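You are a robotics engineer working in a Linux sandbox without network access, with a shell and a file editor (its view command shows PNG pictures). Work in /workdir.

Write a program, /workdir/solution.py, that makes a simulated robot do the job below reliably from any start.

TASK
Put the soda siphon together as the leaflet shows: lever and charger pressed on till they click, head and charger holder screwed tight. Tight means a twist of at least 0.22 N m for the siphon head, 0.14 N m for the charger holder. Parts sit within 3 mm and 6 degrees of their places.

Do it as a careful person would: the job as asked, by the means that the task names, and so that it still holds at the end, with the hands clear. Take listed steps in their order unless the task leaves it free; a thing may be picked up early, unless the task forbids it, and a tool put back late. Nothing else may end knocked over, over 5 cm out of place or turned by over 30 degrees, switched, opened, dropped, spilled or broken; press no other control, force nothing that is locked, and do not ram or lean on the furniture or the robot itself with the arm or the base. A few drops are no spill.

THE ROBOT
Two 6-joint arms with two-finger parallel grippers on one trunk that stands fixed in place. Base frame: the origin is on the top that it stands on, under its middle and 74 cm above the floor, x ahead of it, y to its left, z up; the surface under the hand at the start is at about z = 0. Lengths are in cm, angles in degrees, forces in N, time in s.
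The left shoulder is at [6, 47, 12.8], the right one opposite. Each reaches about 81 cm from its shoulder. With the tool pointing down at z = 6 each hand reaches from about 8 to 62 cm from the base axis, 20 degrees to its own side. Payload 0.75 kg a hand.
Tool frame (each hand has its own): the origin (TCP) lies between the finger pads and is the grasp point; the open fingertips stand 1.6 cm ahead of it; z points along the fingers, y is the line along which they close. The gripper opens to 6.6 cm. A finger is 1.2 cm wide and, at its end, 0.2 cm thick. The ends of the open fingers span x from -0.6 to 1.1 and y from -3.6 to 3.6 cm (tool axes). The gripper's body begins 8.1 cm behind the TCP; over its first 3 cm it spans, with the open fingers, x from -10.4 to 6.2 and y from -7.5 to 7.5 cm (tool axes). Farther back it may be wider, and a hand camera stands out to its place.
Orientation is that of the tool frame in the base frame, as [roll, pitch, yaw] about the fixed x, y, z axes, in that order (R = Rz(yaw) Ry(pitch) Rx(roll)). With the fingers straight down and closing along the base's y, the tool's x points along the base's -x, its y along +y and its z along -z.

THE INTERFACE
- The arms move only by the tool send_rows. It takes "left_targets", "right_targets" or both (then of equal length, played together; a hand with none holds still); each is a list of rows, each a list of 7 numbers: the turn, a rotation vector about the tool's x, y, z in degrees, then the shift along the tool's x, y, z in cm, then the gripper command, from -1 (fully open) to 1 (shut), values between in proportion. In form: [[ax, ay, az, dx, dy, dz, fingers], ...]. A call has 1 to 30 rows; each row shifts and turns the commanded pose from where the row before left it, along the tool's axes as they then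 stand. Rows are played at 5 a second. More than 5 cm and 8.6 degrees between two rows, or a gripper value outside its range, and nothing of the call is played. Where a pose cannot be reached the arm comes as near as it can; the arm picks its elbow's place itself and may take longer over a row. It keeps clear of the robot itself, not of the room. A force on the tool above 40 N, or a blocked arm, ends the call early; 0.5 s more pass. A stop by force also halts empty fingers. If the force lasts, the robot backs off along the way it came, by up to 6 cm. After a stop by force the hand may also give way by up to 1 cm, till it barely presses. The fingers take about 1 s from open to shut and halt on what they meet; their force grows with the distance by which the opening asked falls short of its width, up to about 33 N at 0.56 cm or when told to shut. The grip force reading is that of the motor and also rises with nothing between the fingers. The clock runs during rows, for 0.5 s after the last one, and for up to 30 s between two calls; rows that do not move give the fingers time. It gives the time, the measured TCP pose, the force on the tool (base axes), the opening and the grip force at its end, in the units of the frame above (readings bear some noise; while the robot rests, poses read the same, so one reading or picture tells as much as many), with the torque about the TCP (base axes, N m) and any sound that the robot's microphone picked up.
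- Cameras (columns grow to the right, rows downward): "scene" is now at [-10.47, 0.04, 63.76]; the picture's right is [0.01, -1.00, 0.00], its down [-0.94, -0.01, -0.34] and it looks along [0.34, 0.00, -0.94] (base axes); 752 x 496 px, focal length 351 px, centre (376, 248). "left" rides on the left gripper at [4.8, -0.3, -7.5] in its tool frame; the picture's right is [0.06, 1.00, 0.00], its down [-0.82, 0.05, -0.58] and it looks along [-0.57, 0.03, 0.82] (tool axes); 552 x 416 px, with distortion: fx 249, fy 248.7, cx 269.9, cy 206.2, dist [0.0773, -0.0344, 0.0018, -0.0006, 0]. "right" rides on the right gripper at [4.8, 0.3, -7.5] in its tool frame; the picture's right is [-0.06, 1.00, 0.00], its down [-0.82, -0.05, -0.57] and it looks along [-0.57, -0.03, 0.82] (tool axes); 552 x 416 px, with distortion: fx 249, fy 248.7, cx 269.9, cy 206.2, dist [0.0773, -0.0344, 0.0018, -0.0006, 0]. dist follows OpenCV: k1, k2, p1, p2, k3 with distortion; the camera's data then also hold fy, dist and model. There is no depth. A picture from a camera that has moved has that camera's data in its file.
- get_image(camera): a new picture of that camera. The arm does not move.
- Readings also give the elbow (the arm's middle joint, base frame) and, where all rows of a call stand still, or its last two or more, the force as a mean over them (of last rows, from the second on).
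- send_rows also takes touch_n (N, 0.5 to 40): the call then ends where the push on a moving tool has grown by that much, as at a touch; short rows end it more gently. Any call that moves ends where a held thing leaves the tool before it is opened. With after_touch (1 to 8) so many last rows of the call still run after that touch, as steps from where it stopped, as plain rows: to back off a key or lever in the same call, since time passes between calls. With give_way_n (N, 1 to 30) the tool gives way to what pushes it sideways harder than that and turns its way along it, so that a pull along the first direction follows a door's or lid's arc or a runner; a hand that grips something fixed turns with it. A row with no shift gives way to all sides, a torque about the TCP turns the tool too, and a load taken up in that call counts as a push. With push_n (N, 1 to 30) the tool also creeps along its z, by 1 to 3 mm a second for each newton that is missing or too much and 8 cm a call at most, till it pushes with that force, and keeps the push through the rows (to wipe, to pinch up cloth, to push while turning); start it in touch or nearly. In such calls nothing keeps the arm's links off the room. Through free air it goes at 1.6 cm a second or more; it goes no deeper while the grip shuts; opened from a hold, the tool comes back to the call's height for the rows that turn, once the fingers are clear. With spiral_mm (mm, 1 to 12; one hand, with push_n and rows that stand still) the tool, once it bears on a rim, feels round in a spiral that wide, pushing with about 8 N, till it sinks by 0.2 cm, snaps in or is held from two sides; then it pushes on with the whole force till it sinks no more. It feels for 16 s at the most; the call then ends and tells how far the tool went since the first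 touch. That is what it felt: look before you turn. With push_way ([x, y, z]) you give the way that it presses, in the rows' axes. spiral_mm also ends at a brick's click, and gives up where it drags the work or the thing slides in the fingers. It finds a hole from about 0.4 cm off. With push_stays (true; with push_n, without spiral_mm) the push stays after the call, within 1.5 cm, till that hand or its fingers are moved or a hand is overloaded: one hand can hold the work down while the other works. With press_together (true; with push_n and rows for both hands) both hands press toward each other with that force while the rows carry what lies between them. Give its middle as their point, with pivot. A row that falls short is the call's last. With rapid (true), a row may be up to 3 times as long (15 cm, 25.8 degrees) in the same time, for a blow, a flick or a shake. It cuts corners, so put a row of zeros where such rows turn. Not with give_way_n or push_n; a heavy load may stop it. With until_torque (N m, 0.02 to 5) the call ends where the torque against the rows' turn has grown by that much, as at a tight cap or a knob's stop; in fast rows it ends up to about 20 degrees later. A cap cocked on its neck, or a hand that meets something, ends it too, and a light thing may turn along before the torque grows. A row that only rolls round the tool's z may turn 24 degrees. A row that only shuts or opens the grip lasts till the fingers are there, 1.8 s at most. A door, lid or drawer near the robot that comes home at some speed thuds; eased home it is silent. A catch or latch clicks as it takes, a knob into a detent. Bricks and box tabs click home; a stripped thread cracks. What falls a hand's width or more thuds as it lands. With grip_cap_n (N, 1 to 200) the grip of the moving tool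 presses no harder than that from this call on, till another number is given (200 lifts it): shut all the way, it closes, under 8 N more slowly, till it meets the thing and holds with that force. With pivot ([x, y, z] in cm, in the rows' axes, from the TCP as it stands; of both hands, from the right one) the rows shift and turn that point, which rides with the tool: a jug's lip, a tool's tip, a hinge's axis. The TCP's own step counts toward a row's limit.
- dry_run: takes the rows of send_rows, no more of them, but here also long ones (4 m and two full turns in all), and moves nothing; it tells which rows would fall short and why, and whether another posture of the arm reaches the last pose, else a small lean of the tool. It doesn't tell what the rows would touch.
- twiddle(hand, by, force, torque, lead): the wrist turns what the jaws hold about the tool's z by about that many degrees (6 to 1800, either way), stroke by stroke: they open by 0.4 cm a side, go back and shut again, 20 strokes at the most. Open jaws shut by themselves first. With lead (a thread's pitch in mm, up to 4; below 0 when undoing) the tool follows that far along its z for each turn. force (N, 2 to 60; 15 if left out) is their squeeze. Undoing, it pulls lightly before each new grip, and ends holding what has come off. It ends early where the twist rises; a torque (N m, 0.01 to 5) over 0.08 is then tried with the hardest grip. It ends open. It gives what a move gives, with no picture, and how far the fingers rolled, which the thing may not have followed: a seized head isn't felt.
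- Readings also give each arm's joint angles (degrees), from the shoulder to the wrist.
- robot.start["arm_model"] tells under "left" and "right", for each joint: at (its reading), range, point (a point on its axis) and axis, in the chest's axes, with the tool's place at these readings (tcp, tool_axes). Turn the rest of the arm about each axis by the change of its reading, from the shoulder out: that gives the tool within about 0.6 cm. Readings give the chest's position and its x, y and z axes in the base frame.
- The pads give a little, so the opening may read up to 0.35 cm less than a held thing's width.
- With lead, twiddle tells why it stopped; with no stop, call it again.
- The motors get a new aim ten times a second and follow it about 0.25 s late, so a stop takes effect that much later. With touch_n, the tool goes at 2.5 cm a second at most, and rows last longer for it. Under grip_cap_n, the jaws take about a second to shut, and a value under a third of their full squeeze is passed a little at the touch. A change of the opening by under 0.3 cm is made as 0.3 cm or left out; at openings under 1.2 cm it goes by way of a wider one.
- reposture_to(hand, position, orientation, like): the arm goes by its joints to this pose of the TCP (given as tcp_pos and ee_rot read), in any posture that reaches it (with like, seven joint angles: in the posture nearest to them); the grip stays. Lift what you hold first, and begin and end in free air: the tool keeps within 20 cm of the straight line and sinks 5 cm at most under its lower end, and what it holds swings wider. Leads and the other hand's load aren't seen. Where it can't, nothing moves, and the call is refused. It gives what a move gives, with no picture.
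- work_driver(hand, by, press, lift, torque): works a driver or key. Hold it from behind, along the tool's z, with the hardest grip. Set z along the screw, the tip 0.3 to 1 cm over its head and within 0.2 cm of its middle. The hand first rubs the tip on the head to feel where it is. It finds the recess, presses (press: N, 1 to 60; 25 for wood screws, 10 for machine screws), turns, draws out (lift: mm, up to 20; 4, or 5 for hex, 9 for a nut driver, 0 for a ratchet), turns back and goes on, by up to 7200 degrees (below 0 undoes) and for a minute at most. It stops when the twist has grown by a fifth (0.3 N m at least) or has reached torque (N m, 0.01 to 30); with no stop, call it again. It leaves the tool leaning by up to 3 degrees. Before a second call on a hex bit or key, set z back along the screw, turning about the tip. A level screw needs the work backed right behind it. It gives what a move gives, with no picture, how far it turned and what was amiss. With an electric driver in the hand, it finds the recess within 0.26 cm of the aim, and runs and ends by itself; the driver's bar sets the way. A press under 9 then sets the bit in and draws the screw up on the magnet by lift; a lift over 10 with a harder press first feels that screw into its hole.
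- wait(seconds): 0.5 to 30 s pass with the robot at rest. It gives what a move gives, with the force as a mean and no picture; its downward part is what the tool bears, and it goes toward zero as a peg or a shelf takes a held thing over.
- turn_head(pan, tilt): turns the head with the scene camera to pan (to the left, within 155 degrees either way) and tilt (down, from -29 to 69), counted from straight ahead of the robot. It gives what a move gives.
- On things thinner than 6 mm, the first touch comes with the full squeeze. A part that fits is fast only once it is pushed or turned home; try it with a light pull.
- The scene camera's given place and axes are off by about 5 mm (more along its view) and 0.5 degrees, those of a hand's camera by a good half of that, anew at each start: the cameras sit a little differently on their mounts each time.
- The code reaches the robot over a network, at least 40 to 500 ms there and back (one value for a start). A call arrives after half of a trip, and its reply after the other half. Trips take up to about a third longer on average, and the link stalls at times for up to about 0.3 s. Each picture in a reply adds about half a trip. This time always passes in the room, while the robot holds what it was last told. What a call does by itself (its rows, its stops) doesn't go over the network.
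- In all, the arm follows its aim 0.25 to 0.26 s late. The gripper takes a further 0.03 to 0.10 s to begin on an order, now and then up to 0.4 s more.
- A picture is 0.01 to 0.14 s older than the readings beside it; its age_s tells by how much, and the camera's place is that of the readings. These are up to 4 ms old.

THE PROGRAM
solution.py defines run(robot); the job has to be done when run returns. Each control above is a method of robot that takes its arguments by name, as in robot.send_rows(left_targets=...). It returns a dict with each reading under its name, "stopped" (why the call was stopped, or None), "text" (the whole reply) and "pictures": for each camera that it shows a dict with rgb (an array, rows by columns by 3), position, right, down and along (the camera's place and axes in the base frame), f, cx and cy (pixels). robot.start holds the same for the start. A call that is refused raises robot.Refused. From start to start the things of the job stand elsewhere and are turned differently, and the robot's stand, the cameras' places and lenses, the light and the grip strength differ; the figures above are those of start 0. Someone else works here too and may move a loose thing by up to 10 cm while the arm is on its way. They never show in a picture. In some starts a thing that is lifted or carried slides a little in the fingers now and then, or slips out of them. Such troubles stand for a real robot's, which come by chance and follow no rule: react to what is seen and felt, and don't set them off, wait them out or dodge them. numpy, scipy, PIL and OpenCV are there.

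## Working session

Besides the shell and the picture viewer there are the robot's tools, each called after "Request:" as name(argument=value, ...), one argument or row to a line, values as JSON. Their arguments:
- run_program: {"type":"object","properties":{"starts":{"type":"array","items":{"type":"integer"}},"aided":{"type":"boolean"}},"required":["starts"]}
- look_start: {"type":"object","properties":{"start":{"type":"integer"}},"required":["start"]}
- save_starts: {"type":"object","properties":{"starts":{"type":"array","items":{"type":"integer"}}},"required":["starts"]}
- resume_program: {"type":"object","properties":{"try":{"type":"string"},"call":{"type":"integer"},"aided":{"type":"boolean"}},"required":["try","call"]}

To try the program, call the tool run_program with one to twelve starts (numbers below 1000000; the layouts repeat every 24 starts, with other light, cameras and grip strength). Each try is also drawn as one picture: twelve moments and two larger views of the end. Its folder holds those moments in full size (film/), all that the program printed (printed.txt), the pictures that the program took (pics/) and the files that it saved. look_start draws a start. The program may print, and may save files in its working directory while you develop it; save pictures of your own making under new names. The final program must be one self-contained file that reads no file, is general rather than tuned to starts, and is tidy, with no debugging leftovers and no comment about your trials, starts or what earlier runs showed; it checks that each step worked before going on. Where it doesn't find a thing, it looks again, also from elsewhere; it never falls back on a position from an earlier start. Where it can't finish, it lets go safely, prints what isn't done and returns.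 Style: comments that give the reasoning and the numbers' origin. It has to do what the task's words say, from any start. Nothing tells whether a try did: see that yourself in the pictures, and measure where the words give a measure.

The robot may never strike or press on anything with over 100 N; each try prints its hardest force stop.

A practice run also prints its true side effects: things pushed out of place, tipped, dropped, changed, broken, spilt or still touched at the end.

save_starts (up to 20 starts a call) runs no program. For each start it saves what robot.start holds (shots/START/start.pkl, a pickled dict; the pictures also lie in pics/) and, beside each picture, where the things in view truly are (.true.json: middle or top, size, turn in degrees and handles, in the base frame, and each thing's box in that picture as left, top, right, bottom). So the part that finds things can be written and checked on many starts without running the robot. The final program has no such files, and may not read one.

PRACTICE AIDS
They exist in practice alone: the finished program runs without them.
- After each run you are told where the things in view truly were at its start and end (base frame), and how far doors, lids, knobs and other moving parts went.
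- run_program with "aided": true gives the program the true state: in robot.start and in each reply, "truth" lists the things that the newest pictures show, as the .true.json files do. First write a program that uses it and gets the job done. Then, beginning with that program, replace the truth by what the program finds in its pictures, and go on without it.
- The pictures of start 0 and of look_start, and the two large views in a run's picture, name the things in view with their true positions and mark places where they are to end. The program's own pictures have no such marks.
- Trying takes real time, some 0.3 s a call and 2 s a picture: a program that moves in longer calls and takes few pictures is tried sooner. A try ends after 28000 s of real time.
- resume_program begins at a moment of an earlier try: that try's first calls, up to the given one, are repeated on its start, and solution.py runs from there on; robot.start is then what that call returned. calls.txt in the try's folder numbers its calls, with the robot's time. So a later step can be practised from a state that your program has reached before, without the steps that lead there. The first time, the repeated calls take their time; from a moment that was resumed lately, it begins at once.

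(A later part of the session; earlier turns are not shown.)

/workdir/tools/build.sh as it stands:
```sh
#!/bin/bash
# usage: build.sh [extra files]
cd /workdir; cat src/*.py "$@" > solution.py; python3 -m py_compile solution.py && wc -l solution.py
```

```bash
cd /workdir && cat src/j_cell.py src/k_hand.py
```

```text
# ---------------------------------------------------------------- the workplace

# Where the left hand looks from at the start (the right one mirrors it): x, y, z, azimuth, tilt, roll. The poses turn
# every joint, for the calibration, and their pictures cover the table on that side.
SURVEY = ((17, 9, 23, 60, 0, 0), (-6, 24, 23, 0, 0, 0), (8, 24, 25, -15, 35, 0), (12, 28, 24, 0, 0, 0),
          (19, 9, 23, -40, 0, 0), (15, 15, 24, -110, 30, -60), (-6, 20, 23, -90, 0, 0), (9, 20, 24, -135, 0, 0),
          (0, 24, 25, -110, 40, 120), (16, 13, 26, -60, 45, 180), (22, 30, 24, 175, 0, 0), (22, 26, 24, -90, 0, 0))
TALLEST = 16.5   # of the loose parts: the dip tube in its block
SURE = 0.3       # a part counts as seen when this share of its outline lies on edges; the right pose gives 0.5 to 0.9


class Cell:
    """The two arms, the cameras, and what is known of the things on the table."""

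    def __init__(self, robot):
        self.robot, self.sounds = robot, []
        self.arms = left, right = Arm(robot, "left", self.sounds), Arm(robot, "right", self.sounds)
        left.other, right.other = right, left
        self.things, self.wood, self.head_error = {}, {}, np.zeros(6)
        self.fitted, self.fast = [], set()   # the parts that are on the bottle, and those of them made fast
        self.missing = {}                    # things to look for, each with its last pose if it has one
        self.steadying = None                # the arm that holds the bottle still
        self.arranged, self.attempts = False, 0

    def free_arms(self):
        return [arm for arm in self.arms if not arm.load and arm is not self.steadying]

    def look(self, arm=None):
        """A new view from this arm's camera, or from the head's."""
        camera = arm.hand if arm else "scene"
        view = View(self.robot.get_image(camera=camera)["pictures"][camera], self.arms, arm)
        view.wood = self.wood.get(camera)
        view.camera = view.camera if arm else nudge(view.given, self.head_error)
        return view

    def park(self, arm, **options):
        side = SIDE[arm.hand]
        q = arm.joints(pose((27, 44 * side, 29), aimed(-20 * side, 0)), 1)
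        if abs(q - arm.q).max() > 5:
            arm.travel(q, self.things, **options)

    def get_clear(self, arm, way, far):
        """Straight along way by about far, or as much as brings the hand and what it holds into the clear."""
        lengths = np.arange(1.0, 17)
        q = arm.joints(pose(lengths[:, None] * way) @ arm.tool)
        room = np.where(((q > LOW) & (q < HIGH)).all(1), arm.clearance(np.nan_to_num(q), self.things), -99).clip(max=1.4)
        open_ = np.logical_and.accumulate(room > np.maximum.accumulate(room) - 0.5)   # not past anything else
        arm.slide(pose(lengths[(room - 0.05 * abs(lengths - far))[open_].argmax()] * way) @ arm.tool, pace=0.9)

    def let_go(self):
        """Free the hand that holds the bottle still."""
        arm, self.steadying = self.steadying, None
        if arm:
            arm.grip(OPEN)
            self.get_clear(arm, -arm.tool[:3, 2], 6)
            self.park(arm)

    def tour(self, arm):
        side, views = SIDE[arm.hand], []
        for x, y, z, azimuth, tilt, roll in SURVEY:
            q = arm.joints(pose((x, side * y, z), aimed(side * azimuth, tilt, side * roll)), 1)
            if in_range(q) and arm.clearance(q[None], self.things, floor=TALLEST)[0] > 2:
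                arm.travel(q, self.things, floor=TALLEST)
                views.append(self.look(arm))
        self.park(arm, floor=TALLEST)
        return views

    def survey(self):
        """Look the table over with all three cameras, calibrate them, and find the things."""
        self.robot.turn_head(pan=0, tilt=69)
        scene = self.look()
        scene.wood = self.wood["scene"] = np.median(scene.table_colours(), 0)
        self.things["leaflet"], share = find_leaflet(scene)
        self.park(self.arms[1], floor=TALLEST)
        views = []
        for arm in self.arms:
            own = self.tour(arm)
            self.wood[arm.hand] = np.median(np.concatenate([view.table_colours() for view in own]), 0)
            for view in own:
                view.wood = self.wood[arm.hand]
            views += own
        views.append(self.look())
        calibration = Calibration(self.arms, views)
        for name in MARKS:
            self.relocate(name, views)
        calibration.ground(self.things)
        self.head_error = calibration.head
        self.things["leaflet"], share = find_leaflet(views[-1])
        for name in MARKS:
            if not (name in self.things and self.sighted(name, views) or self.relocate(name, views)):
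                self.missing[name] = self.things.pop(name, None)
        # The table is where there is wood, or where a thing stands on it.
        stood = distance([s for thing in without(self.things, "leaflet").items() for s in placed(*thing)], GRID + Z) < 2
        self.table = cv2.blur(np.maximum(ramp(agreement(views, "wood", 0), 0.1, 0.4), stood), (17, 17)) > 0.8

    def mark(self, name):
        """The part by which a thing is recognised: the bottle's neck is hidden by whatever has been put on it."""
        return (["bottle"] + self.fitted)[:5][-1] if name == "bottle" else name

    def update(self, name, T):
        """Take note of a part's pose. The bottle and the parts on it move as one."""
        siphon = ["bottle"] + self.fitted
        if name in siphon and name in self.things:
            old = self.things[name]
            step = pose(T[:3, 3] * (1, 1, 0), rot(gap(old, T)[5] * Z)) @ pose(-old[:3, 3] * (1, 1, 0))
            self.things.update({part: step @ self.things[part] for part in siphon})
        self.things[name] = T
        for part in self.fitted:
            self.things.setdefault(part, seat_of(part, self.things))

    def sighted(self, name, views, shift=0.4):
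        """Whether the thing is seen about where it is thought to be; if so, its pose is made more exact."""
        part = self.mark(name)
        T, share = on_table(part, self.things[part], views, self.things, shift)
        note("sighted", part, share, gap(self.things[part], T))
        show(views[-1], part, T, list(without(self.things, part).items()), len(views) < 5)
        if share > SURE:
            self.update(part, T)
        return share > SURE

    def confirm(self, name, views, shift=0.4):
        if not self.sighted(name, views, shift):
            self.missing[name] = self.things[name]
            raise Setback(f"the {name} is not where it was")

    def seated(self, name, last, views):
        """Whether the part, last known at that pose, is seen to rest on its seat; if so, it counts as put on."""
        step, seat = STEPS[name], seat_of(name, self.things)
        seat = pose(seat[:3, 3], rot(heading(last[:3, 0]) * Z)) if name == "head" else seat
        T, share = fit(SHAPES[name], pose(0.6 * step.rest * Z) @ seat, views,
                       (0.12, 0.12, 0.25, 2, 2, 0.01 if name in ROUND else 5), list(without(self.things, name).items()))
        off = gap(seat, T)
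        note("seated", name, share, off)
        show(views[-1], name, T, list(without(self.things, name).items()))
        if share > SURE and off[2] < step.most and norm(off[3:5]) < 10:
            self.things[name] = nudge(seat, off * (0, 0, 1, 0, 0, 1))
            self.fitted.append(name)
        return name in self.fitted

    def relocate(self, name, views):
        """Search the whole of these views for a thing."""
        if self.mark(name) == name:
            T, share = find(name, views, self.things)
            note("find", name, share, T is not None and T[:3, 3], T is not None and T[:3, 2])
            if share > SURE:
                self.update(name, T)
            return share > SURE
        for T in search(name, RESTS[name][0], views, without(self.things, *self.fitted))[:2]:
            for yaw in range(0, 360, 15 if "head" in self.fitted else 360):
                self.update(name, T @ turn(yaw * Z))
                if on_table(self.mark(name), self.things[self.mark(name)], views, self.things, 0.8)[1] > 1.3 * SURE:
                    return self.sighted(name, views, 0.8)
        return False

    def look_round(self, spot):
        """Views of this spot of the table from three sides."""
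        arm, views = min(self.free_arms(), key=lambda arm: norm(spot - shoulder(arm.hand))), []
        azimuth, tilt, far = np.mgrid[0:360:20, 0:41:20, 23:33:9].reshape(3, -1)
        tools = pose(spot, aimed(azimuth, tilt)) @ pose(2.5 * X - far[:, None] * Z)
        starts, costs = postures(arm, tools[:, None], self.things, 2, floor=TALLEST)
        for third in np.split(np.arange(len(tools)), 3):
            k = third[(costs + tilt / 20 + far / 10)[third].argmin()]
            if costs[k] < np.inf:
                arm.travel(starts[k], self.things, floor=TALLEST)
                views.append(self.look(arm))
        self.park(arm, floor=TALLEST)
        return views

    def seek(self, name):
        """Look for a thing: first round its last place, then over the whole table."""
        last, views = self.missing[name], []
        due = last is not None and [name] == list(STEPS)[len(self.fitted):][:1]   # it may have fallen onto its seat
        for everywhere in (False, True):
            if everywhere or not self.free_arms():
                self.let_go()
            if everywhere:
                views += [view for arm in self.free_arms() for view in self.tour(arm)]
            elif last is not None:
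                views += self.look_round(last[:3, 3] * (1, 1, 0))
            views.append(self.look())
            if due and self.seated(name, last, views) or self.relocate(name, views):
                del self.missing[name]
                self.arranged &= name != "bottle"
                return
        raise Setback(f"the {name} is nowhere to be seen")

    def review(self):
        """See from the head's camera whether all things are still in their places, and look for those that are not."""
        view = self.look()
        for name in without(self.things, "leaflet", *self.fitted, *["bottle"] * bool(self.steadying)):
            part = self.mark(name)
            T, others = self.things[part], list(without(self.things, part).items())
            if view.outline(SHAPES[part], T, others)[3].sum() > 35:
                share = fit(SHAPES[part], T, [view], (0.25, 0.25, 0.1, 0.01, 0.01, 2), others)[1]
                note("   review", part, share)
                if share < 0.4 * SURE:
                    self.missing[name] = self.things[name]
        for name in MARKS:
            if name in self.missing:
                self.seek(name)

    def free_spots(self, name):
        """Spots of the table where the part would stand free, and how much room it would have there."""
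        spots = GRID[::2, ::2][self.table[::2, ::2]]
        others = without(self.things, name, *self.fitted)
        room = distance(STAND + [s for thing in others.items() for s in placed(*thing)], spots + 0.7 * Z)
        room -= norm(apply(RESTS[name][0], HULL[name])[:, :2], axis=1).max()
        return spots[room > 1.5], room[room > 1.5]


# ---------------------------------------------------------------- taking and putting

# A way to take a part: its cost, the arm, the part's pose in the tool's frame, and the joint angles before the grasp.
Plan = namedtuple("Plan", "cost arm load start")
RELAY = 9.0   # the cost of setting a part down on the way and taking it anew; a plain transfer costs about 2 in all


def opening_for(name):
    return min(GRIPS[name].width + 1.6, OPEN)


class Handler(Cell):
    def around(self, name, things):
        """All but this thing and what rides on it."""
        return without(things, name, *self.fitted * (name == "bottle"))

    def places(self, arm, name, load, target, things):
        """Joint angles and costs for bringing the part, held like this, straight down onto each of the target's goals."""
        goals, rise = target
        return postures(arm, from_above(goals @ inv(load), rise, 0.7), self.around(name, things), 0.2,
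                        opening=GRIPS[name].width + 0.8, load=(name, load), near=ORDER[:ORDER.index(name)])

    def plan(self, name, target, things, known=None, most=np.inf):
        """The cheapest grasp that serves both to take the part and to put it on the target. Putting it there counts
        as most at the most; known keeps such costs for the next call. Each new attempt shuffles the choice more."""
        tools, best, known = grasps(name, things[name]), Plan(np.inf, None, None, None), {} if known is None else known
        loads = inv(tools) @ things[name]
        for arm in self.free_arms():
            starts, costs = postures(arm, from_behind(tools), self.around(name, things),
                                     opening=opening_for(name), load=None, near=["table"])
            costs += liking(name, loads) + 0.5 * self.attempts * arm.random.random(len(costs))
            for k in np.argsort(costs):
                if costs[k] + 0.5 < best.cost:
                    load = squared(name, loads[k])
                    key = arm.hand, *load[:3, :3].round(1).ravel()
                    if key not in known:
                        known[key] = min(self.places(arm, name, load, target, things)[1].min(), most)
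                    if costs[k] + known[key] < best.cost:
                        best = Plan(costs[k] + known[key], arm, loads[k], starts[k])
        return best

    def take(self, name, plan):
        grip, arm, views = GRIPS[name], plan.arm, []
        note("take", name, plan.cost, arm.hand, plan.start, plan.load[:3, 2])
        arm.opening = opening_for(name)
        arm.travel(plan.start, self.things)
        for back in (2.2, 0.9):
            views.append(self.look(arm))
            self.confirm(name, views)
            arm.slide(self.things[name] @ inv(plan.load) @ pose(-back * Z), free=True)
        if arm.creep(self.things[name] @ inv(plan.load), arm.tool[:3, 2]) > 0.35:
            raise Setback(f"the fingers met something on their way round the {name}")
        load = inv(arm.tool) @ self.things[name]
        load[1, 3] -= apply(load, np.array(grip.point))[1]   # the fingers centre it
        arm.grip(0, grip_cap_n=grip.force)
        note("grip", name, arm.width, arm.reply[arm.hand + "_grasp_force"])
        if not holds(arm, grip.width):
            self.missing[name] = self.things[name]
            raise Setback(f"the fingers missed the {name}")
        arm.load, self.things = (name, squared(name, load)), self.around(name, self.things)
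        self.get_clear(arm, Z, 2)
        return arm

    def in_hand(self, arm):
        """A new view, from which is measured how the part sits in the fingers. It can only have slid or swung
        between the pads: by little as a rule, so a wide search has to fit clearly better to be believed."""
        (name, load), view = arm.load, self.look(arm)
        frame = view.tool @ pose((PAD_X, 0, TIP - GRIPS[name].depth))
        fits = [fit(SHAPES[name], view.tool @ load, [view], spread_, frame=frame)
                for spread_ in ((0.1, 0.04, 0.1, 0.7, 2, 0.7), (0.5, 0.05, 0.5, 1, 12, 1))]
        T, share = fits[int(fits[1][1] > fits[0][1] + 0.1)]
        note("in hand", name, fits[0][1], fits[1][1], gap(inv(frame) @ view.tool @ load, inv(frame) @ T))
        show(view, name, T)
        if share > SURE:
            arm.load = name, inv(view.tool) @ T
        view.held = [(SHAPES[name], view.tool @ arm.load[1])]
        return view

    def release(self, arm, T, spare):
        """Open the fingers by spare, leaving the part at pose T, and draw back."""
        name, arm.load = arm.load[0], None
        self.update(name, T)
        arm.push(0 * Z, hold=0)
        arm.grip(min(GRIPS[name].width + spare, OPEN), grip_cap_n=200)
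        self.get_clear(arm, -arm.tool[:3, 2], 5)

    def carry(self, arm, target):
        """Bring the held part over the best of the target's goals, and tell which that is."""
        name, load = arm.load
        starts, costs = self.places(arm, name, load, target, self.things)
        k = (costs + 0.03 * norm((starts - arm.q) * PACE, axis=1)).argmin()
        if costs[k] == np.inf:
            raise Setback(f"the {name} cannot be put there the way it is held")
        arm.travel(starts[k], self.things)
        return target[0][k]

    def on_spots(self, name, poses):
        """These poses on the table as a target; a round part that lies may also be rolled over."""
        return spins(poses, 180 if name in ("charger", "holder") else 360).reshape(-1, 4, 4), 3

    def put(self, arm, target):
        """Set the held part down."""
        name, goal = arm.load[0], self.carry(arm, target)
        if self.mark(name) == name:
            self.in_hand(arm)
        arm.approach(pose(-0.1 * Z) @ goal @ inv(arm.load[1]), -Z, 0.9, force=2)
        self.release(arm, goal, 1.6)
        self.confirm(name, [self.look(arm)])
        self.park(arm)

    def set_down(self, arm):
        """Free the hand: the dip tube goes back into its block, any other part onto a free spot close by."""
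        name = arm.load[0]
        if name == "dip tube" and "block" in self.things:
            return self.put(arm, (spins(self.things["block"] @ RESTS[name][0]), 4.5))
        spots, room = self.free_spots(name)
        spots = best_apart(spots, np.minimum(room, 5) - 0.2 * norm(spots - arm.tool[:3, 3], axis=1), 10, 4)
        self.put(arm, self.on_spots(name, laid_out(name, spots, 30)))

    def relay(self, name, direct):
        """Set the part down where it can be taken better, if that costs less than direct; tell whether it did."""
        spots, room = self.free_spots(name)
        spots = best_apart(spots, np.minimum(room, 5) - 0.15 * norm(spots - 12 * X, axis=1), 24, 4.5)
        poses = laid_out(name, spots, 30).reshape(-1, 12 if name in ("neck tube", "gasket") else 1, 4, 4)
        seat, known, best = on_seat(name, self.things), {}, None
        onward = [self.plan(name, seat, {**self.things, name: T[0]}, known).cost + RELAY - 3 for T in poses]
        for k in np.argsort(onward)[:60]:
            if onward[k] + 1 < direct:
                target = self.on_spots(name, poses[k])
                plan = self.plan(name, target, self.things)
                if onward[k] + plan.cost < direct:
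                    direct, best = onward[k] + plan.cost, (plan, target)
        if best:
            note("relay", name, direct, best[1][0][0, :3, 3])
            self.put(self.take(name, best[0]), best[1])
        return bool(best)
```

```bash
cd /workdir && cat src/l_place.py src/m_fasten.py src/n_job.py
```

```text
# ---------------------------------------------------------------- putting the parts on

MOVE = 4.0   # what moving the bottle costs, over and above its grasp
# Where a part that has landed on the rim tries next: along the camera's view, which is the less certain, and across.
PECKS = np.array([(0, 0), (0.15, 0), (-0.15, 0), (0, 0.13), (0, -0.13), (0.3, 0), (-0.3, 0)])


def imagined(view, tool):
    """The view's outlook if the tool were at that pose."""
    other, step = copy.copy(view), tool @ inv(view.tool)
    other.tool, other.camera, other.held = tool, step @ view.camera, [(shape, step @ T) for shape, T in view.held]
    return other


class Placer(Handler):
    def station(self, things):
        """The cheapest way to work on the bottle where it stands: one hand round its flank, camera underneath, the other
        turning freely above the head and above wherever the socket may end. Its load is the bottle's foot."""
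        foot = pose(things["bottle"][:3, 3] * (1, 1, 0))
        loose = without(things, "bottle", *list(STEPS)[:4], *self.fitted)
        azimuth, tilt, high = np.mgrid[0:360:10, 70:91:10, 6.5:10.1:1].reshape(3, -1)
        tools = pose(high[:, None] * Z, aimed(azimuth, tilt)) @ pose(-0.6 * Z)
        tops = foot @ pose(np.array([(0, 0, 17.5), *ring(SOCKET, 24)])[:, None], aimed(np.arange(0, 360, 30), 0))
        plans = []
        for arm in self.arms:
            turning = postures(arm.other, from_above(tops.reshape(-1, 4, 4), 4), loose, opening=5.3)[1].reshape(5, -1)
            starts, costs = postures(arm, from_behind(foot @ tools, 6), {**loose, "work": foot}, opening=OPEN)
            costs += 0.5 * self.attempts * arm.random.random(len(costs))
            k = costs.argmin()   # the wrist's stop always takes one of the twelve turns
            plans.append(Plan(costs[k] + np.minimum(np.sort(turning)[:, :-1], 60).mean(), arm, inv(tools[k]), starts[k]))
        return min(plans, key=lambda plan: plan.cost)

    def outlook(self, spot):
        """What the steps to come would cost with the bottle at this spot: those before the head, and the rest."""
        things, costs = {**self.things, "bottle": pose(spot)}, np.zeros(2)
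        for k, name in enumerate(STEPS):
            if name not in self.fitted:
                most = np.inf if name == "dip tube" else RELAY   # it cannot be stood anywhere else
                costs[int(k > 2)] += min(self.plan(name, on_seat(name, things), things, most=most).cost, 50)
            things[name] = seat_of(name, things)
            if name == "head":
                costs[1] += 2 * min(self.station(things).cost, 50)
        return costs

    def arrange(self):
        """Stand the bottle where the steps to come are easiest. That is about 41 cm from the shoulder of the arm that
        screws: near enough for its tool to point straight down, and still in the other arm's reach."""
        free, room = self.free_spots("bottle")
        spots = [self.things["bottle"][:3, 3] * (1, 1, 0)]
        for hand in SIDE:
            near, far = (norm((free - shoulder(side))[:, :2], axis=1) for side in (hand, OTHER[hand]))
            spots += best_apart(free, np.minimum(room, 6) - 0.4 * abs(near - 41) - 0.5 * np.maximum(far - 60, 0), 7, 4.5)
        early, late = np.transpose([self.outlook(spot) for spot in spots])
        note("outlook", *[f"\n      {spot[:2]} {a:.1f} {b:.1f}" for spot, a, b in zip(spots, early, late)])
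        # The bottle can be moved once more before the head goes on.
        costs = early + (late if "gasket" in self.fitted else np.minimum(late, late.min() + 2 * MOVE))
        least, best = costs[0], None
        for k in np.argsort(costs):
            if costs[k] + MOVE < least:
                target = self.on_spots("bottle", laid_out("bottle", spots[k]))
                plan = self.plan("bottle", target, self.things)
                if costs[k] + MOVE + plan.cost < least:
                    least, best = costs[k] + MOVE + plan.cost, (plan, target)
        if best:
            note("move bottle", least, best[1][0][0, :3, 3])
            self.put(self.take("bottle", best[0]), best[1])
        self.arranged = True

    def vantages(self, arm, view, parts):
        """Two ways, one to each side, from here to where the camera sees much of these parts: across, then up or down.
        From right above them, the fingers and what they hold are in the way."""
        side = unit(arm.tool[:3, 1] * (1, 1, 0))
        shifts = np.mgrid[-7.5:7.6:2.5, -5:5.1:2.5, -5:2.6:2.5].reshape(3, -1).T
        steps = shifts @ np.array([np.cross(side, Z), side, Z])
        ways = pose(steps[:, None] * np.array([(1, 1, 0), (1, 1, 0.5), (1, 1, 1)])) @ arm.tool
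        q, merit = arm.joints(ways), np.zeros(len(ways))
        for k in np.nonzero(in_range(q).all(1) & (abs(q - arm.q).max((1, 2)) < 45) & (shifts[:, 1] != 0))[0]:
            if arm.clearance(q[k], self.things).min() > 1:
                merit[k] = sum(imagined(view, ways[k, 2]).outline(
                    SHAPES[part], self.things[part], list(without(self.things, part).items()))[3].sum() for part in parts)
        merit /= 1 + norm(shifts, axis=1) / 8
        best = [(merit * (sign * shifts[:, 1] > 0)).argmax() for sign in (1, -1)]
        note("vantages", shifts[best].tolist(), merit[best])
        return [ways[k, ::2] for k in dict.fromkeys(best) if merit[k] > 0]

    def line_up(self, arm, name):
        """Bring the held part over its seat and measure both in the same pictures, so that the arm's errors cancel.
        Gives the part's pose when it is home."""
        goal, base = self.carry(arm, on_seat(name, self.things)), STEPS[name].base
        turned, views, back = inv(seat_of(name, self.things)) @ goal, [self.in_hand(arm)], arm.tool
        for across, end in self.vantages(arm, views[0], {self.mark("bottle"), base}):
            arm.slide(back, across, end, free=True)
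            views.append(self.in_hand(arm))
            back = across
        arm.slide(back)
        self.confirm("bottle", views, 0.25)
        goal = seat_of(name, self.things) @ turned
        if name == "holder":   # the charger may lean a little in its socket, and it is its top that has to be met
            T, share = fit(SHAPES[base], self.things[base], views, (0.05, 0.05, 0.05, 1.5, 1.5, 0.01),
                           list(without(self.things, base).items()))
            note("charger top", share, gap(self.things[base], T))
            goal = pose((share > SURE) * (apply(T, 6 * Z) - apply(self.things[base], 6 * Z)) * (1, 1, 0)) @ goal
        return goal

    def insert(self, arm, name, goal):
        """Lower the held part until it rests over its seat. Where it lands on the rim, feel for the opening."""
        step, side = STEPS[name], unit(arm.tool[:3, 1] * (1, 1, 0))
        inside = step.entry - 0.7 if step.entry > 3 else step.rest

        def height():
            return (arm.tool @ arm.load[1] - goal)[2, 3]

        def lower(start, end, shift):
            rim = apply(arm.load[1], max(step.entry - start, 0) * Z)   # the part's point that passes the rim
            arm.approach(pose(end * Z + shift) @ goal @ inv(arm.load[1]), -Z, start - end, point=rim, force=step.force)
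            note("lowered", name, shift, height(), gap(goal, arm.tool @ arm.load[1]))

        for shift in PECKS @ np.array([np.cross(side, Z), side]):
            arm.slide(pose((step.entry + 1.5) * Z + shift) @ goal @ inv(arm.load[1]))
            lower(step.entry + 0.4, inside, shift)
            if height() < max(step.most, inside + 0.3):
                self.in_hand(arm)   # the rim may have pushed it up in the fingers instead
            if height() < max(step.most, inside + 0.3):
                break
        else:
            raise Setback(f"the {name} does not go in")
        if inside > step.rest:
            lower(step.rest + 0.6, step.rest, 0.5 * shift)
        if height() > step.most:
            raise Setback(f"the {name} sticks on its way down")

    def place(self, name):
        """Put the part on loosely, with whichever hand does it best."""
        arm = next((arm for arm in self.arms if arm.load), None)
        if not arm:
            if not self.arranged and "head" not in self.fitted:
                self.arrange()
            plan = self.plan(name, on_seat(name, self.things), self.things)
            if self.steadying and plan.cost > 6:
                self.let_go()
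                plan = self.plan(name, on_seat(name, self.things), self.things)
            if plan.cost > RELAY and name != "dip tube" and self.relay(name, plan.cost):
                return
            if not plan.arm:
                self.arranged = False
                raise Setback(f"no grasp brings the {name} to the bottle")
            arm = self.take(name, plan)
        goal = self.line_up(arm, name)
        self.insert(arm, name, goal)
        self.release(arm, arm.tool @ arm.load[1], 0.9)
        if not self.seated(name, self.things[name], [self.look(arm)]):
            self.missing[name] = self.things[name]
            raise Setback(f"the {name} is not seen on its seat")
        self.arranged &= name != "gasket"
        self.park(arm)


# ---------------------------------------------------------------- making the parts fast

# How each part is met from straight above: the fingertips' height over its seat, the opening, and the turns of the hand
# that are allowed (on the head the fingers have to miss socket and spout). Last, the twist (N m, as read) to which it is
# screwed. The reading includes about 0.1 of the wrist's friction, so both end at about twice what is asked.
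Top = namedtuple("Top", "height opening azimuths twist")
TOPS = {
    "head": Top(1.7, 5.3, np.array([135, -45]), 0.56),
    "lever": Top(1.64, 0, np.arange(0, 360, 15), None),
    "charger": Top(4.3, 3.4, np.arange(0, 360, 15), None),
    "holder": Top(4.6, 4.2, np.arange(0, 360, 15), 0.48),
}
ROLL = np.eye(6)[5]


def flank(view, foot):
    """The step sideways from this point to the middle of the bottle's teal flank, or None if that is not in view."""
    side, across = unit(np.cross(Z, foot - view.eye)), np.linspace(-5.5, 5.5, 111)
    points = foot + across[:, None, None] * side + np.linspace(2, 10, 17)[:, None] * Z
    teal = np.percentile(sample(view.paint("teal"), view.project(points)), 75, axis=1)   # past fingers and lettering
    band = across[teal > 0.5]
    note("flank", len(band), band[[0, -1]] if len(band) else None)
    return side * (band[0] + band[-1]) / 2 if 45 < len(band) < 72 else None


class Fastener(Placer):
    def steady(self):
        """Have one hand hold the bottle still, and give the other."""
        if not self.steadying:
            plan = self.station(self.things)
            if plan.cost == np.inf:
                raise Setback("no hand can hold the bottle where it stands")
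            arm, foot = plan.arm, self.things["bottle"][:3, 3] * (1, 1, 0)
            note("steady", plan.cost, arm.hand, plan.start)
            arm.opening = OPEN
            arm.travel(plan.start, self.things)
            for back in (3.5, 1):   # the open fingers pass the bottle by only 3 mm
                step = flank(self.look(arm), foot)
                if step is None:
                    self.missing["bottle"] = self.things["bottle"]
                    raise Setback("the bottle is not where it was")
                foot = foot + step
                arm.slide(pose(foot) @ inv(plan.load) @ pose(-back * Z), pace=0.7, free=back > 3)
            arm.creep(pose(foot) @ inv(plan.load), arm.tool[:3, 2], step=0.35)
            arm.grip(0, grip_cap_n=200)
            note("held", arm.width, arm.reply[arm.hand + "_grasp_force"])
            if not holds(arm, 6.1):
                raise Setback("the fingers are not round the bottle")
            self.steadying = arm
        return self.steadying.other

    def tops(self, name):
        """The tool's poses on the part from straight above. For screwing, the wrist's axis is the part's."""
        top, seat = TOPS[name], self.things[name] if name == "head" else seat_of(name, self.things)
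        return seat @ pose(top.height * Z, aimed(top.azimuths, 0)) @ pose((0 if top.twist else -PAD_X, 0, -TIP))

    def reach_down(self, arm, name, margin=2.0):
        """Bring the hand down onto the part and, unless it is shut, take hold. Tell how far it can turn clockwise."""
        top, tools, loose = TOPS[name], self.tops(name), self.around("bottle", self.things)
        starts, costs = postures(arm, from_above(tools, 4), loose, opening=top.opening)
        turns, room = np.arange(0.0, 345, 5), np.zeros(len(tools))
        for k in np.nonzero(costs < np.inf)[0] if top.twist else ():
            q = arm.joints(tools[k], np.sign(starts[k, 4])) - SIDE[arm.hand] * turns[:, None] * ROLL
            room[k] = 5 * np.argmin(in_range(q) & (arm.clearance(q, loose, opening=top.opening) > 0.5)) - 5
        # For a press, the camera should look across the line from the head's axis to the socket, to see both.
        k = (costs + (-room if top.twist else abs(np.cos(np.radians(top.azimuths))))).argmin()
        note("reach down", name, arm.hand, costs[k], room[k], starts[k])
        if costs[k] == np.inf:
            self.let_go()
            raise Setback(f"the {name} cannot be reached from above")
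        arm.opening = top.opening
        arm.travel(starts[k], self.things, margin=margin)
        self.confirm("bottle", [self.look(arm)], 0.3)
        short = arm.approach(self.tops(name)[k], -Z, 0.9)
        note("short", short, arm.tool[:3, 3], self.things["head"][:3, 3])
        if short > 0.6:
            raise Setback(f"the fingers met something on their way to the {name}")
        if top.opening:
            arm.grip(0, grip_cap_n=200)
            note("grip", name, arm.width, arm.reply[arm.hand + "_grasp_force"])
            if not holds(arm, GRIPS[name].width):
                self.lose(name)
        return room[k]

    def lose(self, name):
        self.fitted.remove(name)
        self.missing[name] = self.things[name]
        raise Setback(f"the {name} is not on its seat")

    def leave(self, arm, name):
        """Ease off, open, and rise."""
        arm.push(0 * Z, rows=4, hold=0)
        arm.grip(TOPS[name].opening)
        arm.slide(pose(4 * Z) @ arm.tool)

    def stroke(self, arm, name, room, twists):
        """Turn the held part clockwise by up to room: briskly while it runs free, in small steps once it bites. twists
        collects the readings. Tell whether it is tight."""
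        way, start, goal = -SIDE[arm.hand], arm.q[5], TOPS[name].twist
        arm.push(-3 * Z, hold=0)
        while (rest := room - way * (arm.aim[5] - start)) > 1.5:
            if max(twists[-6:], default=0) > 0.2:
                arm.play([arm.aim + 1.5 * way * ROLL])
            else:   # the head's twist grows by 0.07 N m a degree, and a stop comes 0.25 s late: 4 degrees a row at most
                count = int(min(rest, 108) / 4) + 1
                arm.play(arm.aim + np.outer(np.arange(1, count + 1) / count, min(rest, 108) * way * ROLL), until_torque=0.15)
            twists.append(max(arm.reply[arm.hand + "_torque"][2], 0.21 if arm.reply["stopped"] else 0))
            note("   twist", arm.q[5], twists[-1], arm.other.reply[arm.other.hand + "_torque"][2], arm.tool[:3, 3], arm.width)
            # With a weak grip the pads slip before the goal; 30 steps are more than either thread takes to come tight.
            if twists[-1] > goal or len(twists) > 30 and min(twists[-30:]) > 0.2:
                if np.median(twists[-10:]) < 0.66 * goal > twists[-1]:
                    raise Setback(f"the fingers slip on the {name}")
                return True
        return False

    def screw(self, name):
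        arm, twists = self.steady(), []
        for count in range(14):   # the head takes about seven strokes, the holder four
            room = self.reach_down(arm, name, 0.5 if count else 2)
            start = arm.tool
            tight = self.stroke(arm, name, room, twists)
            self.things[name] = self.things[name] @ turn(gap(start, arm.tool)[5] * Z)
            if tight:
                self.fast.add(name)
            self.leave(arm, name)
            if tight:
                return self.park(arm)
        raise Setback(f"the {name} does not come tight")

    def listen(self):
        """A snap tells that the newest push fit has gone home, a pop that one has come off again."""
        for sound in self.sounds * ("head" in self.fast):
            if sound == "snap":
                self.fast.add("charger" if "lever" in self.fast else "lever")
            else:
                self.fast.discard("charger" if "charger" in self.fast and "holder" not in self.fitted else "lever")
            for name in self.fast.intersection(self.fitted, ("lever", "charger")):
                self.things[name] = seat_of(name, self.things)
        self.sounds.clear()

    def press(self, name):
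        """Press straight down, harder and harder, until it snaps. The lever is pressed with the shut fingertips: fingers
        that open from it would pull it off again."""
        arm = self.steady()
        self.reach_down(arm, name)
        start = arm.tool[2, 3]
        for force in range(6, 48, 2 + self.attempts):
            arm.push(-force * Z)
            note("   push", force, arm.bearing(-Z), arm.reply[arm.hand + "_force"], arm.tool[:3, 3], self.sounds)
            self.listen()
            if name in self.fast:
                break
            if arm.tool[2, 3] < start - 1.3:
                self.lose(name)
        arm.push(-2 * Z, rows=5)
        self.leave(arm, name)
        self.listen()
        if name not in self.fast:
            raise Setback(f"the {name} has not clicked")
        self.park(arm)


# ---------------------------------------------------------------- the job

ATTEMPTS = 7   # at one step


class Job(Fastener):
    def steps_left(self):
        self.listen()
        for name in STEPS:
            if name not in self.fitted:
                yield self.place, name
            if name in TOPS and name not in self.fast:
                yield self.screw if TOPS[name].twist else self.press, name

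    def recover(self, keep):
        """Get clear after a setback. A part that is still in the fingers may be kept for the next attempt."""
        for arm in self.arms:
            if arm is self.steadying:
                continue
            if arm.load:
                arm.grip(0)
                if not holds(arm, GRIPS[arm.load[0]].width):
                    self.missing[arm.load[0]], arm.load = arm.tool @ arm.load[1], None
            if arm.clearance(arm.q[None], self.things)[0] < 1.4:
                if arm.load:
                    self.get_clear(arm, Z, 2)
                else:
                    arm.push(0 * Z, rows=4, hold=0)
                    arm.grip(min(arm.width + 1.2, OPEN) if arm.opening < arm.width - 0.3 else arm.opening, grip_cap_n=200)
                    self.get_clear(arm, -arm.tool[:3, 2], 5)
            if arm.load and (not keep or arm.load[0] == "bottle"):
                self.set_down(arm)
            # Where a tall thing has gone is not known, so the way is over the top of it.
            self.park(arm, floor=TALLEST * any(name in self.missing for name in ("bottle", "block", "dip tube")))

    def assemble(self):
        """Always do the first step that is still open; what has failed is thus tried again."""
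        trouble, fewest = False, np.inf
        while True:
            left = len(list(self.steps_left()))
            self.attempts, fewest = (self.attempts + 1) * (left >= fewest), min(left, fewest)
            if self.attempts >= ATTEMPTS:
                return
            try:
                if trouble:
                    self.recover(keep=self.attempts % 2 == 1)
                trouble = False
                if not left:
                    self.let_go()
                self.review()
                steps = list(self.steps_left())
                if not steps:
                    return self.let_go()
                save(self, f"{left}_{self.attempts}")
                note("STEP", steps[0][0].__name__, steps[0][1], self.arms[0].reply["time"])
                steps[0][0](steps[0][1])
            except (Setback, self.robot.Refused) as setback:
                print("Setback:", setback)
                note("SETBACK", setback)
                trouble = True

    def finish(self):
        """Leave the hands empty and clear, and tell what is not done."""
        for action in (lambda: self.recover(keep=False), self.let_go):
            try:
                action()
            except (Setback, self.robot.Refused) as setback:
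                print("Setback:", setback)
        left = [f"{action.__name__} the {name}" for action, name in self.steps_left()]
        print("Not done: " + ", ".join(left) if left else "The siphon is put together.")


def run(robot):
    job = Job(robot)
    try:
        job.survey()
        job.assemble()
    except (Setback, robot.Refused) as setback:
        print("Setback:", setback)
    job.finish()
```

```bash
cd /workdir && tools/build.sh exp/dev.py && cp -r src bak/src_1 && ls tools runs | head -80
```

```text
2066 solution.py
runs:
002_start1
004_start0
005_start3
006_start3
007_start11
007_start13
007_start21
008_start11
008_start13
008_start3
009_start11
009_start3
010_start3
011_start0
011_start18
011_start9
012_start0
012_start1
012_start15
012_start18
012_start2
012_start3
012_start4
012_start5
012_start6
012_start7
012_start8
012_start9
013_start0
013_start5
014_start5
015_start5
016_start5
017_start5
018_start5
019_start5
020_start5
021_start5
022_start5
023_start5
024_start5
025_start5
026_start5
027_start5
028_start5
029_start5
030_start5
031_start5
032_start5
033_start5
034_start5

tools:
ba.py
build.sh
cal5.py
calls.py
epi.py
gauge.py
geo.py
grip.py
idp.py
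idq.py
kinfit.py
lag.py
lag2.py
lib.py
lin.py
lin2.py
maps.py
mock.py
off.py
plot.py
replay.py
servo.py
servo2.py
shapes0.py
shapes1.py
sheet.py
```

Request:
run_program(
  starts=[0,2,4],
)

```text
start 0: the program ran to its end; ended at 1597 s after 766 calls; force stops 0; side effects: none; picture: runs/035_start0/film.png
truly, at the start (base frame, cm): soda siphon bottle middle [13.5, -25.1, 7.7], turned -128.0 degrees; neck tube middle [-3.1, 17.4, 2.4], turned 15.0 degrees; dip tube middle [13.0, 26.0, 8.2], turned -90.0 degrees; gasket middle [11.2, 7.7, 0.4], turned 19.0 degrees; siphon head middle [10.7, -7.2, 2.8], turned 72.0 degrees; siphon lever middle [-9.0, -7.1, 0.9], turned 155.0 degrees; soda charger middle [21.5, 22.4, 0.9], turned -135.0 degrees; charger holder middle [20.2, 6.7, 1.4], turned -153.0 degrees; leaflet middle [38.7, -4.9, 13.3], turned -88.0 degrees; drying block middle [13.0, 26.0, 1.5], turned -90.0 degrees; leaflet middle [60.1, 1.0, 13.3], turned 90.0 degrees
truly, at the end (base frame, cm): soda siphon bottle middle [16.6, -27.8, 7.7], turned -122.0 degrees; siphon head middle [16.5, -30.1, 17.0], turned -37.0 degrees; siphon lever middle [18.0, -26.0, 19.7], turned -37.0 degrees; charger holder middle [19.3, -29.9, 21.5], turned -155.0 degrees; drying block middle [13.2, 26.0, 1.5], turned -90.0 degrees
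Setback: the charger does not go in
Setback: the charger cannot be put there the way it is held
The siphon is put together.

start 2: the program ran to its end; ended at 1858 s after 918 calls; force stops 0; side effects: none; picture: runs/035_start2/film.png
truly, at the start (base frame, cm): soda siphon bottle middle [14.2, 0.7, 7.7], turned 154.0 degrees; neck tube middle [1.2, 12.9, 2.4], turned 155.0 degrees; dip tube middle [9.7, 25.9, 8.2], turned -79.0 degrees; gasket middle [-1.5, 30.6, 0.4], turned 103.0 degrees; siphon head middle [22.6, 11.6, 2.8], turned 158.0 degrees; siphon lever middle [24.2, -11.6, 0.9], turned -140.0 degrees; soda charger middle [26.6, 37.7, 0.9], turned -140.0 degrees; charger holder middle [-0.3, -29.5, 1.4], turned -170.0 degrees; drying block middle [9.7, 25.9, 1.5], turned -79.0 degrees
truly, at the end (base frame, cm): soda siphon bottle middle [11.8, 6.5, 7.7], turned 148.0 degrees; siphon head middle [13.8, 5.4, 17.0], turned 30.0 degrees; siphon lever middle [10.7, 8.4, 19.7], turned 30.0 degrees; soda charger middle [23.5, 15.7, 0.9], turned 90.0 degrees; charger holder middle [-0.3, -29.5, 1.4], turned -170.0 degrees; drying block middle [9.7, 25.9, 1.5], turned -79.0 degrees
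Setback: the charger does not go in
Setback: the charger does not go in
Setback: the charger does not go in
Setback: the charger does not go in
Setback: the charger does not go in
Setback: the charger does not go in
Setback: the charger does not go in
Not done: place the charger, press the charger, place the holder, screw the holder

start 4: the program ran to its end; ended at 791 s after 349 calls; force stops 0; side effects: none; picture: runs/035_start4/film.png
truly, at the start (base frame, cm): soda siphon bottle middle [17.8, -23.0, 7.7], turned 63.0 degrees; neck tube middle [10.5, 8.1, 2.4], turned -38.0 degrees; dip tube middle [26.3, 18.1, 8.2], turned -93.0 degrees; gasket middle [24.4, 38.0, 0.4], turned -59.0 degrees; siphon head middle [20.2, -1.8, 2.8], turned 168.0 degrees; siphon lever middle [7.2, -4.7, 0.9], turned -178.0 degrees; soda charger middle [11.0, 26.7, 0.9], turned -77.0 degrees; charger holder middle [1.1, -28.3, 1.4], turned 49.0 degrees; leaflet middle [42.2, 0.8, 13.3], turned -88.0 degrees; drying block middle [26.3, 18.1, 1.5], turned -93.0 degrees; leaflet middle [65.1, -4.0, 13.3], turned 90.0 degrees
truly, at the end (base frame, cm): soda siphon bottle middle [17.2, 6.8, 7.7], turned 71.0 degrees; siphon head middle [19.4, 7.1, 17.0], turned 64.0 degrees; siphon lever middle [7.2, -4.7, 0.9], turned -178.0 degrees; soda charger middle [11.0, 26.7, 0.9], turned -77.0 degrees; charger holder middle [1.1, -28.3, 1.4], turned 49.0 degrees; drying block middle [26.3, 18.1, 1.5], turned -93.0 degrees
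Setback: no grasp brings the lever to the bottle
Setback: no grasp brings the lever to the bottle
Setback: no grasp brings the lever to the bottle
Setback: no grasp brings the lever to the bottle
Setback: no grasp brings the lever to the bottle
Setback: no grasp brings the lever to the bottle
Setback: no grasp brings the lever to the bottle
Not done: place the lever, press the lever, place the charger, press the charger, place the holder, screw the holder
```

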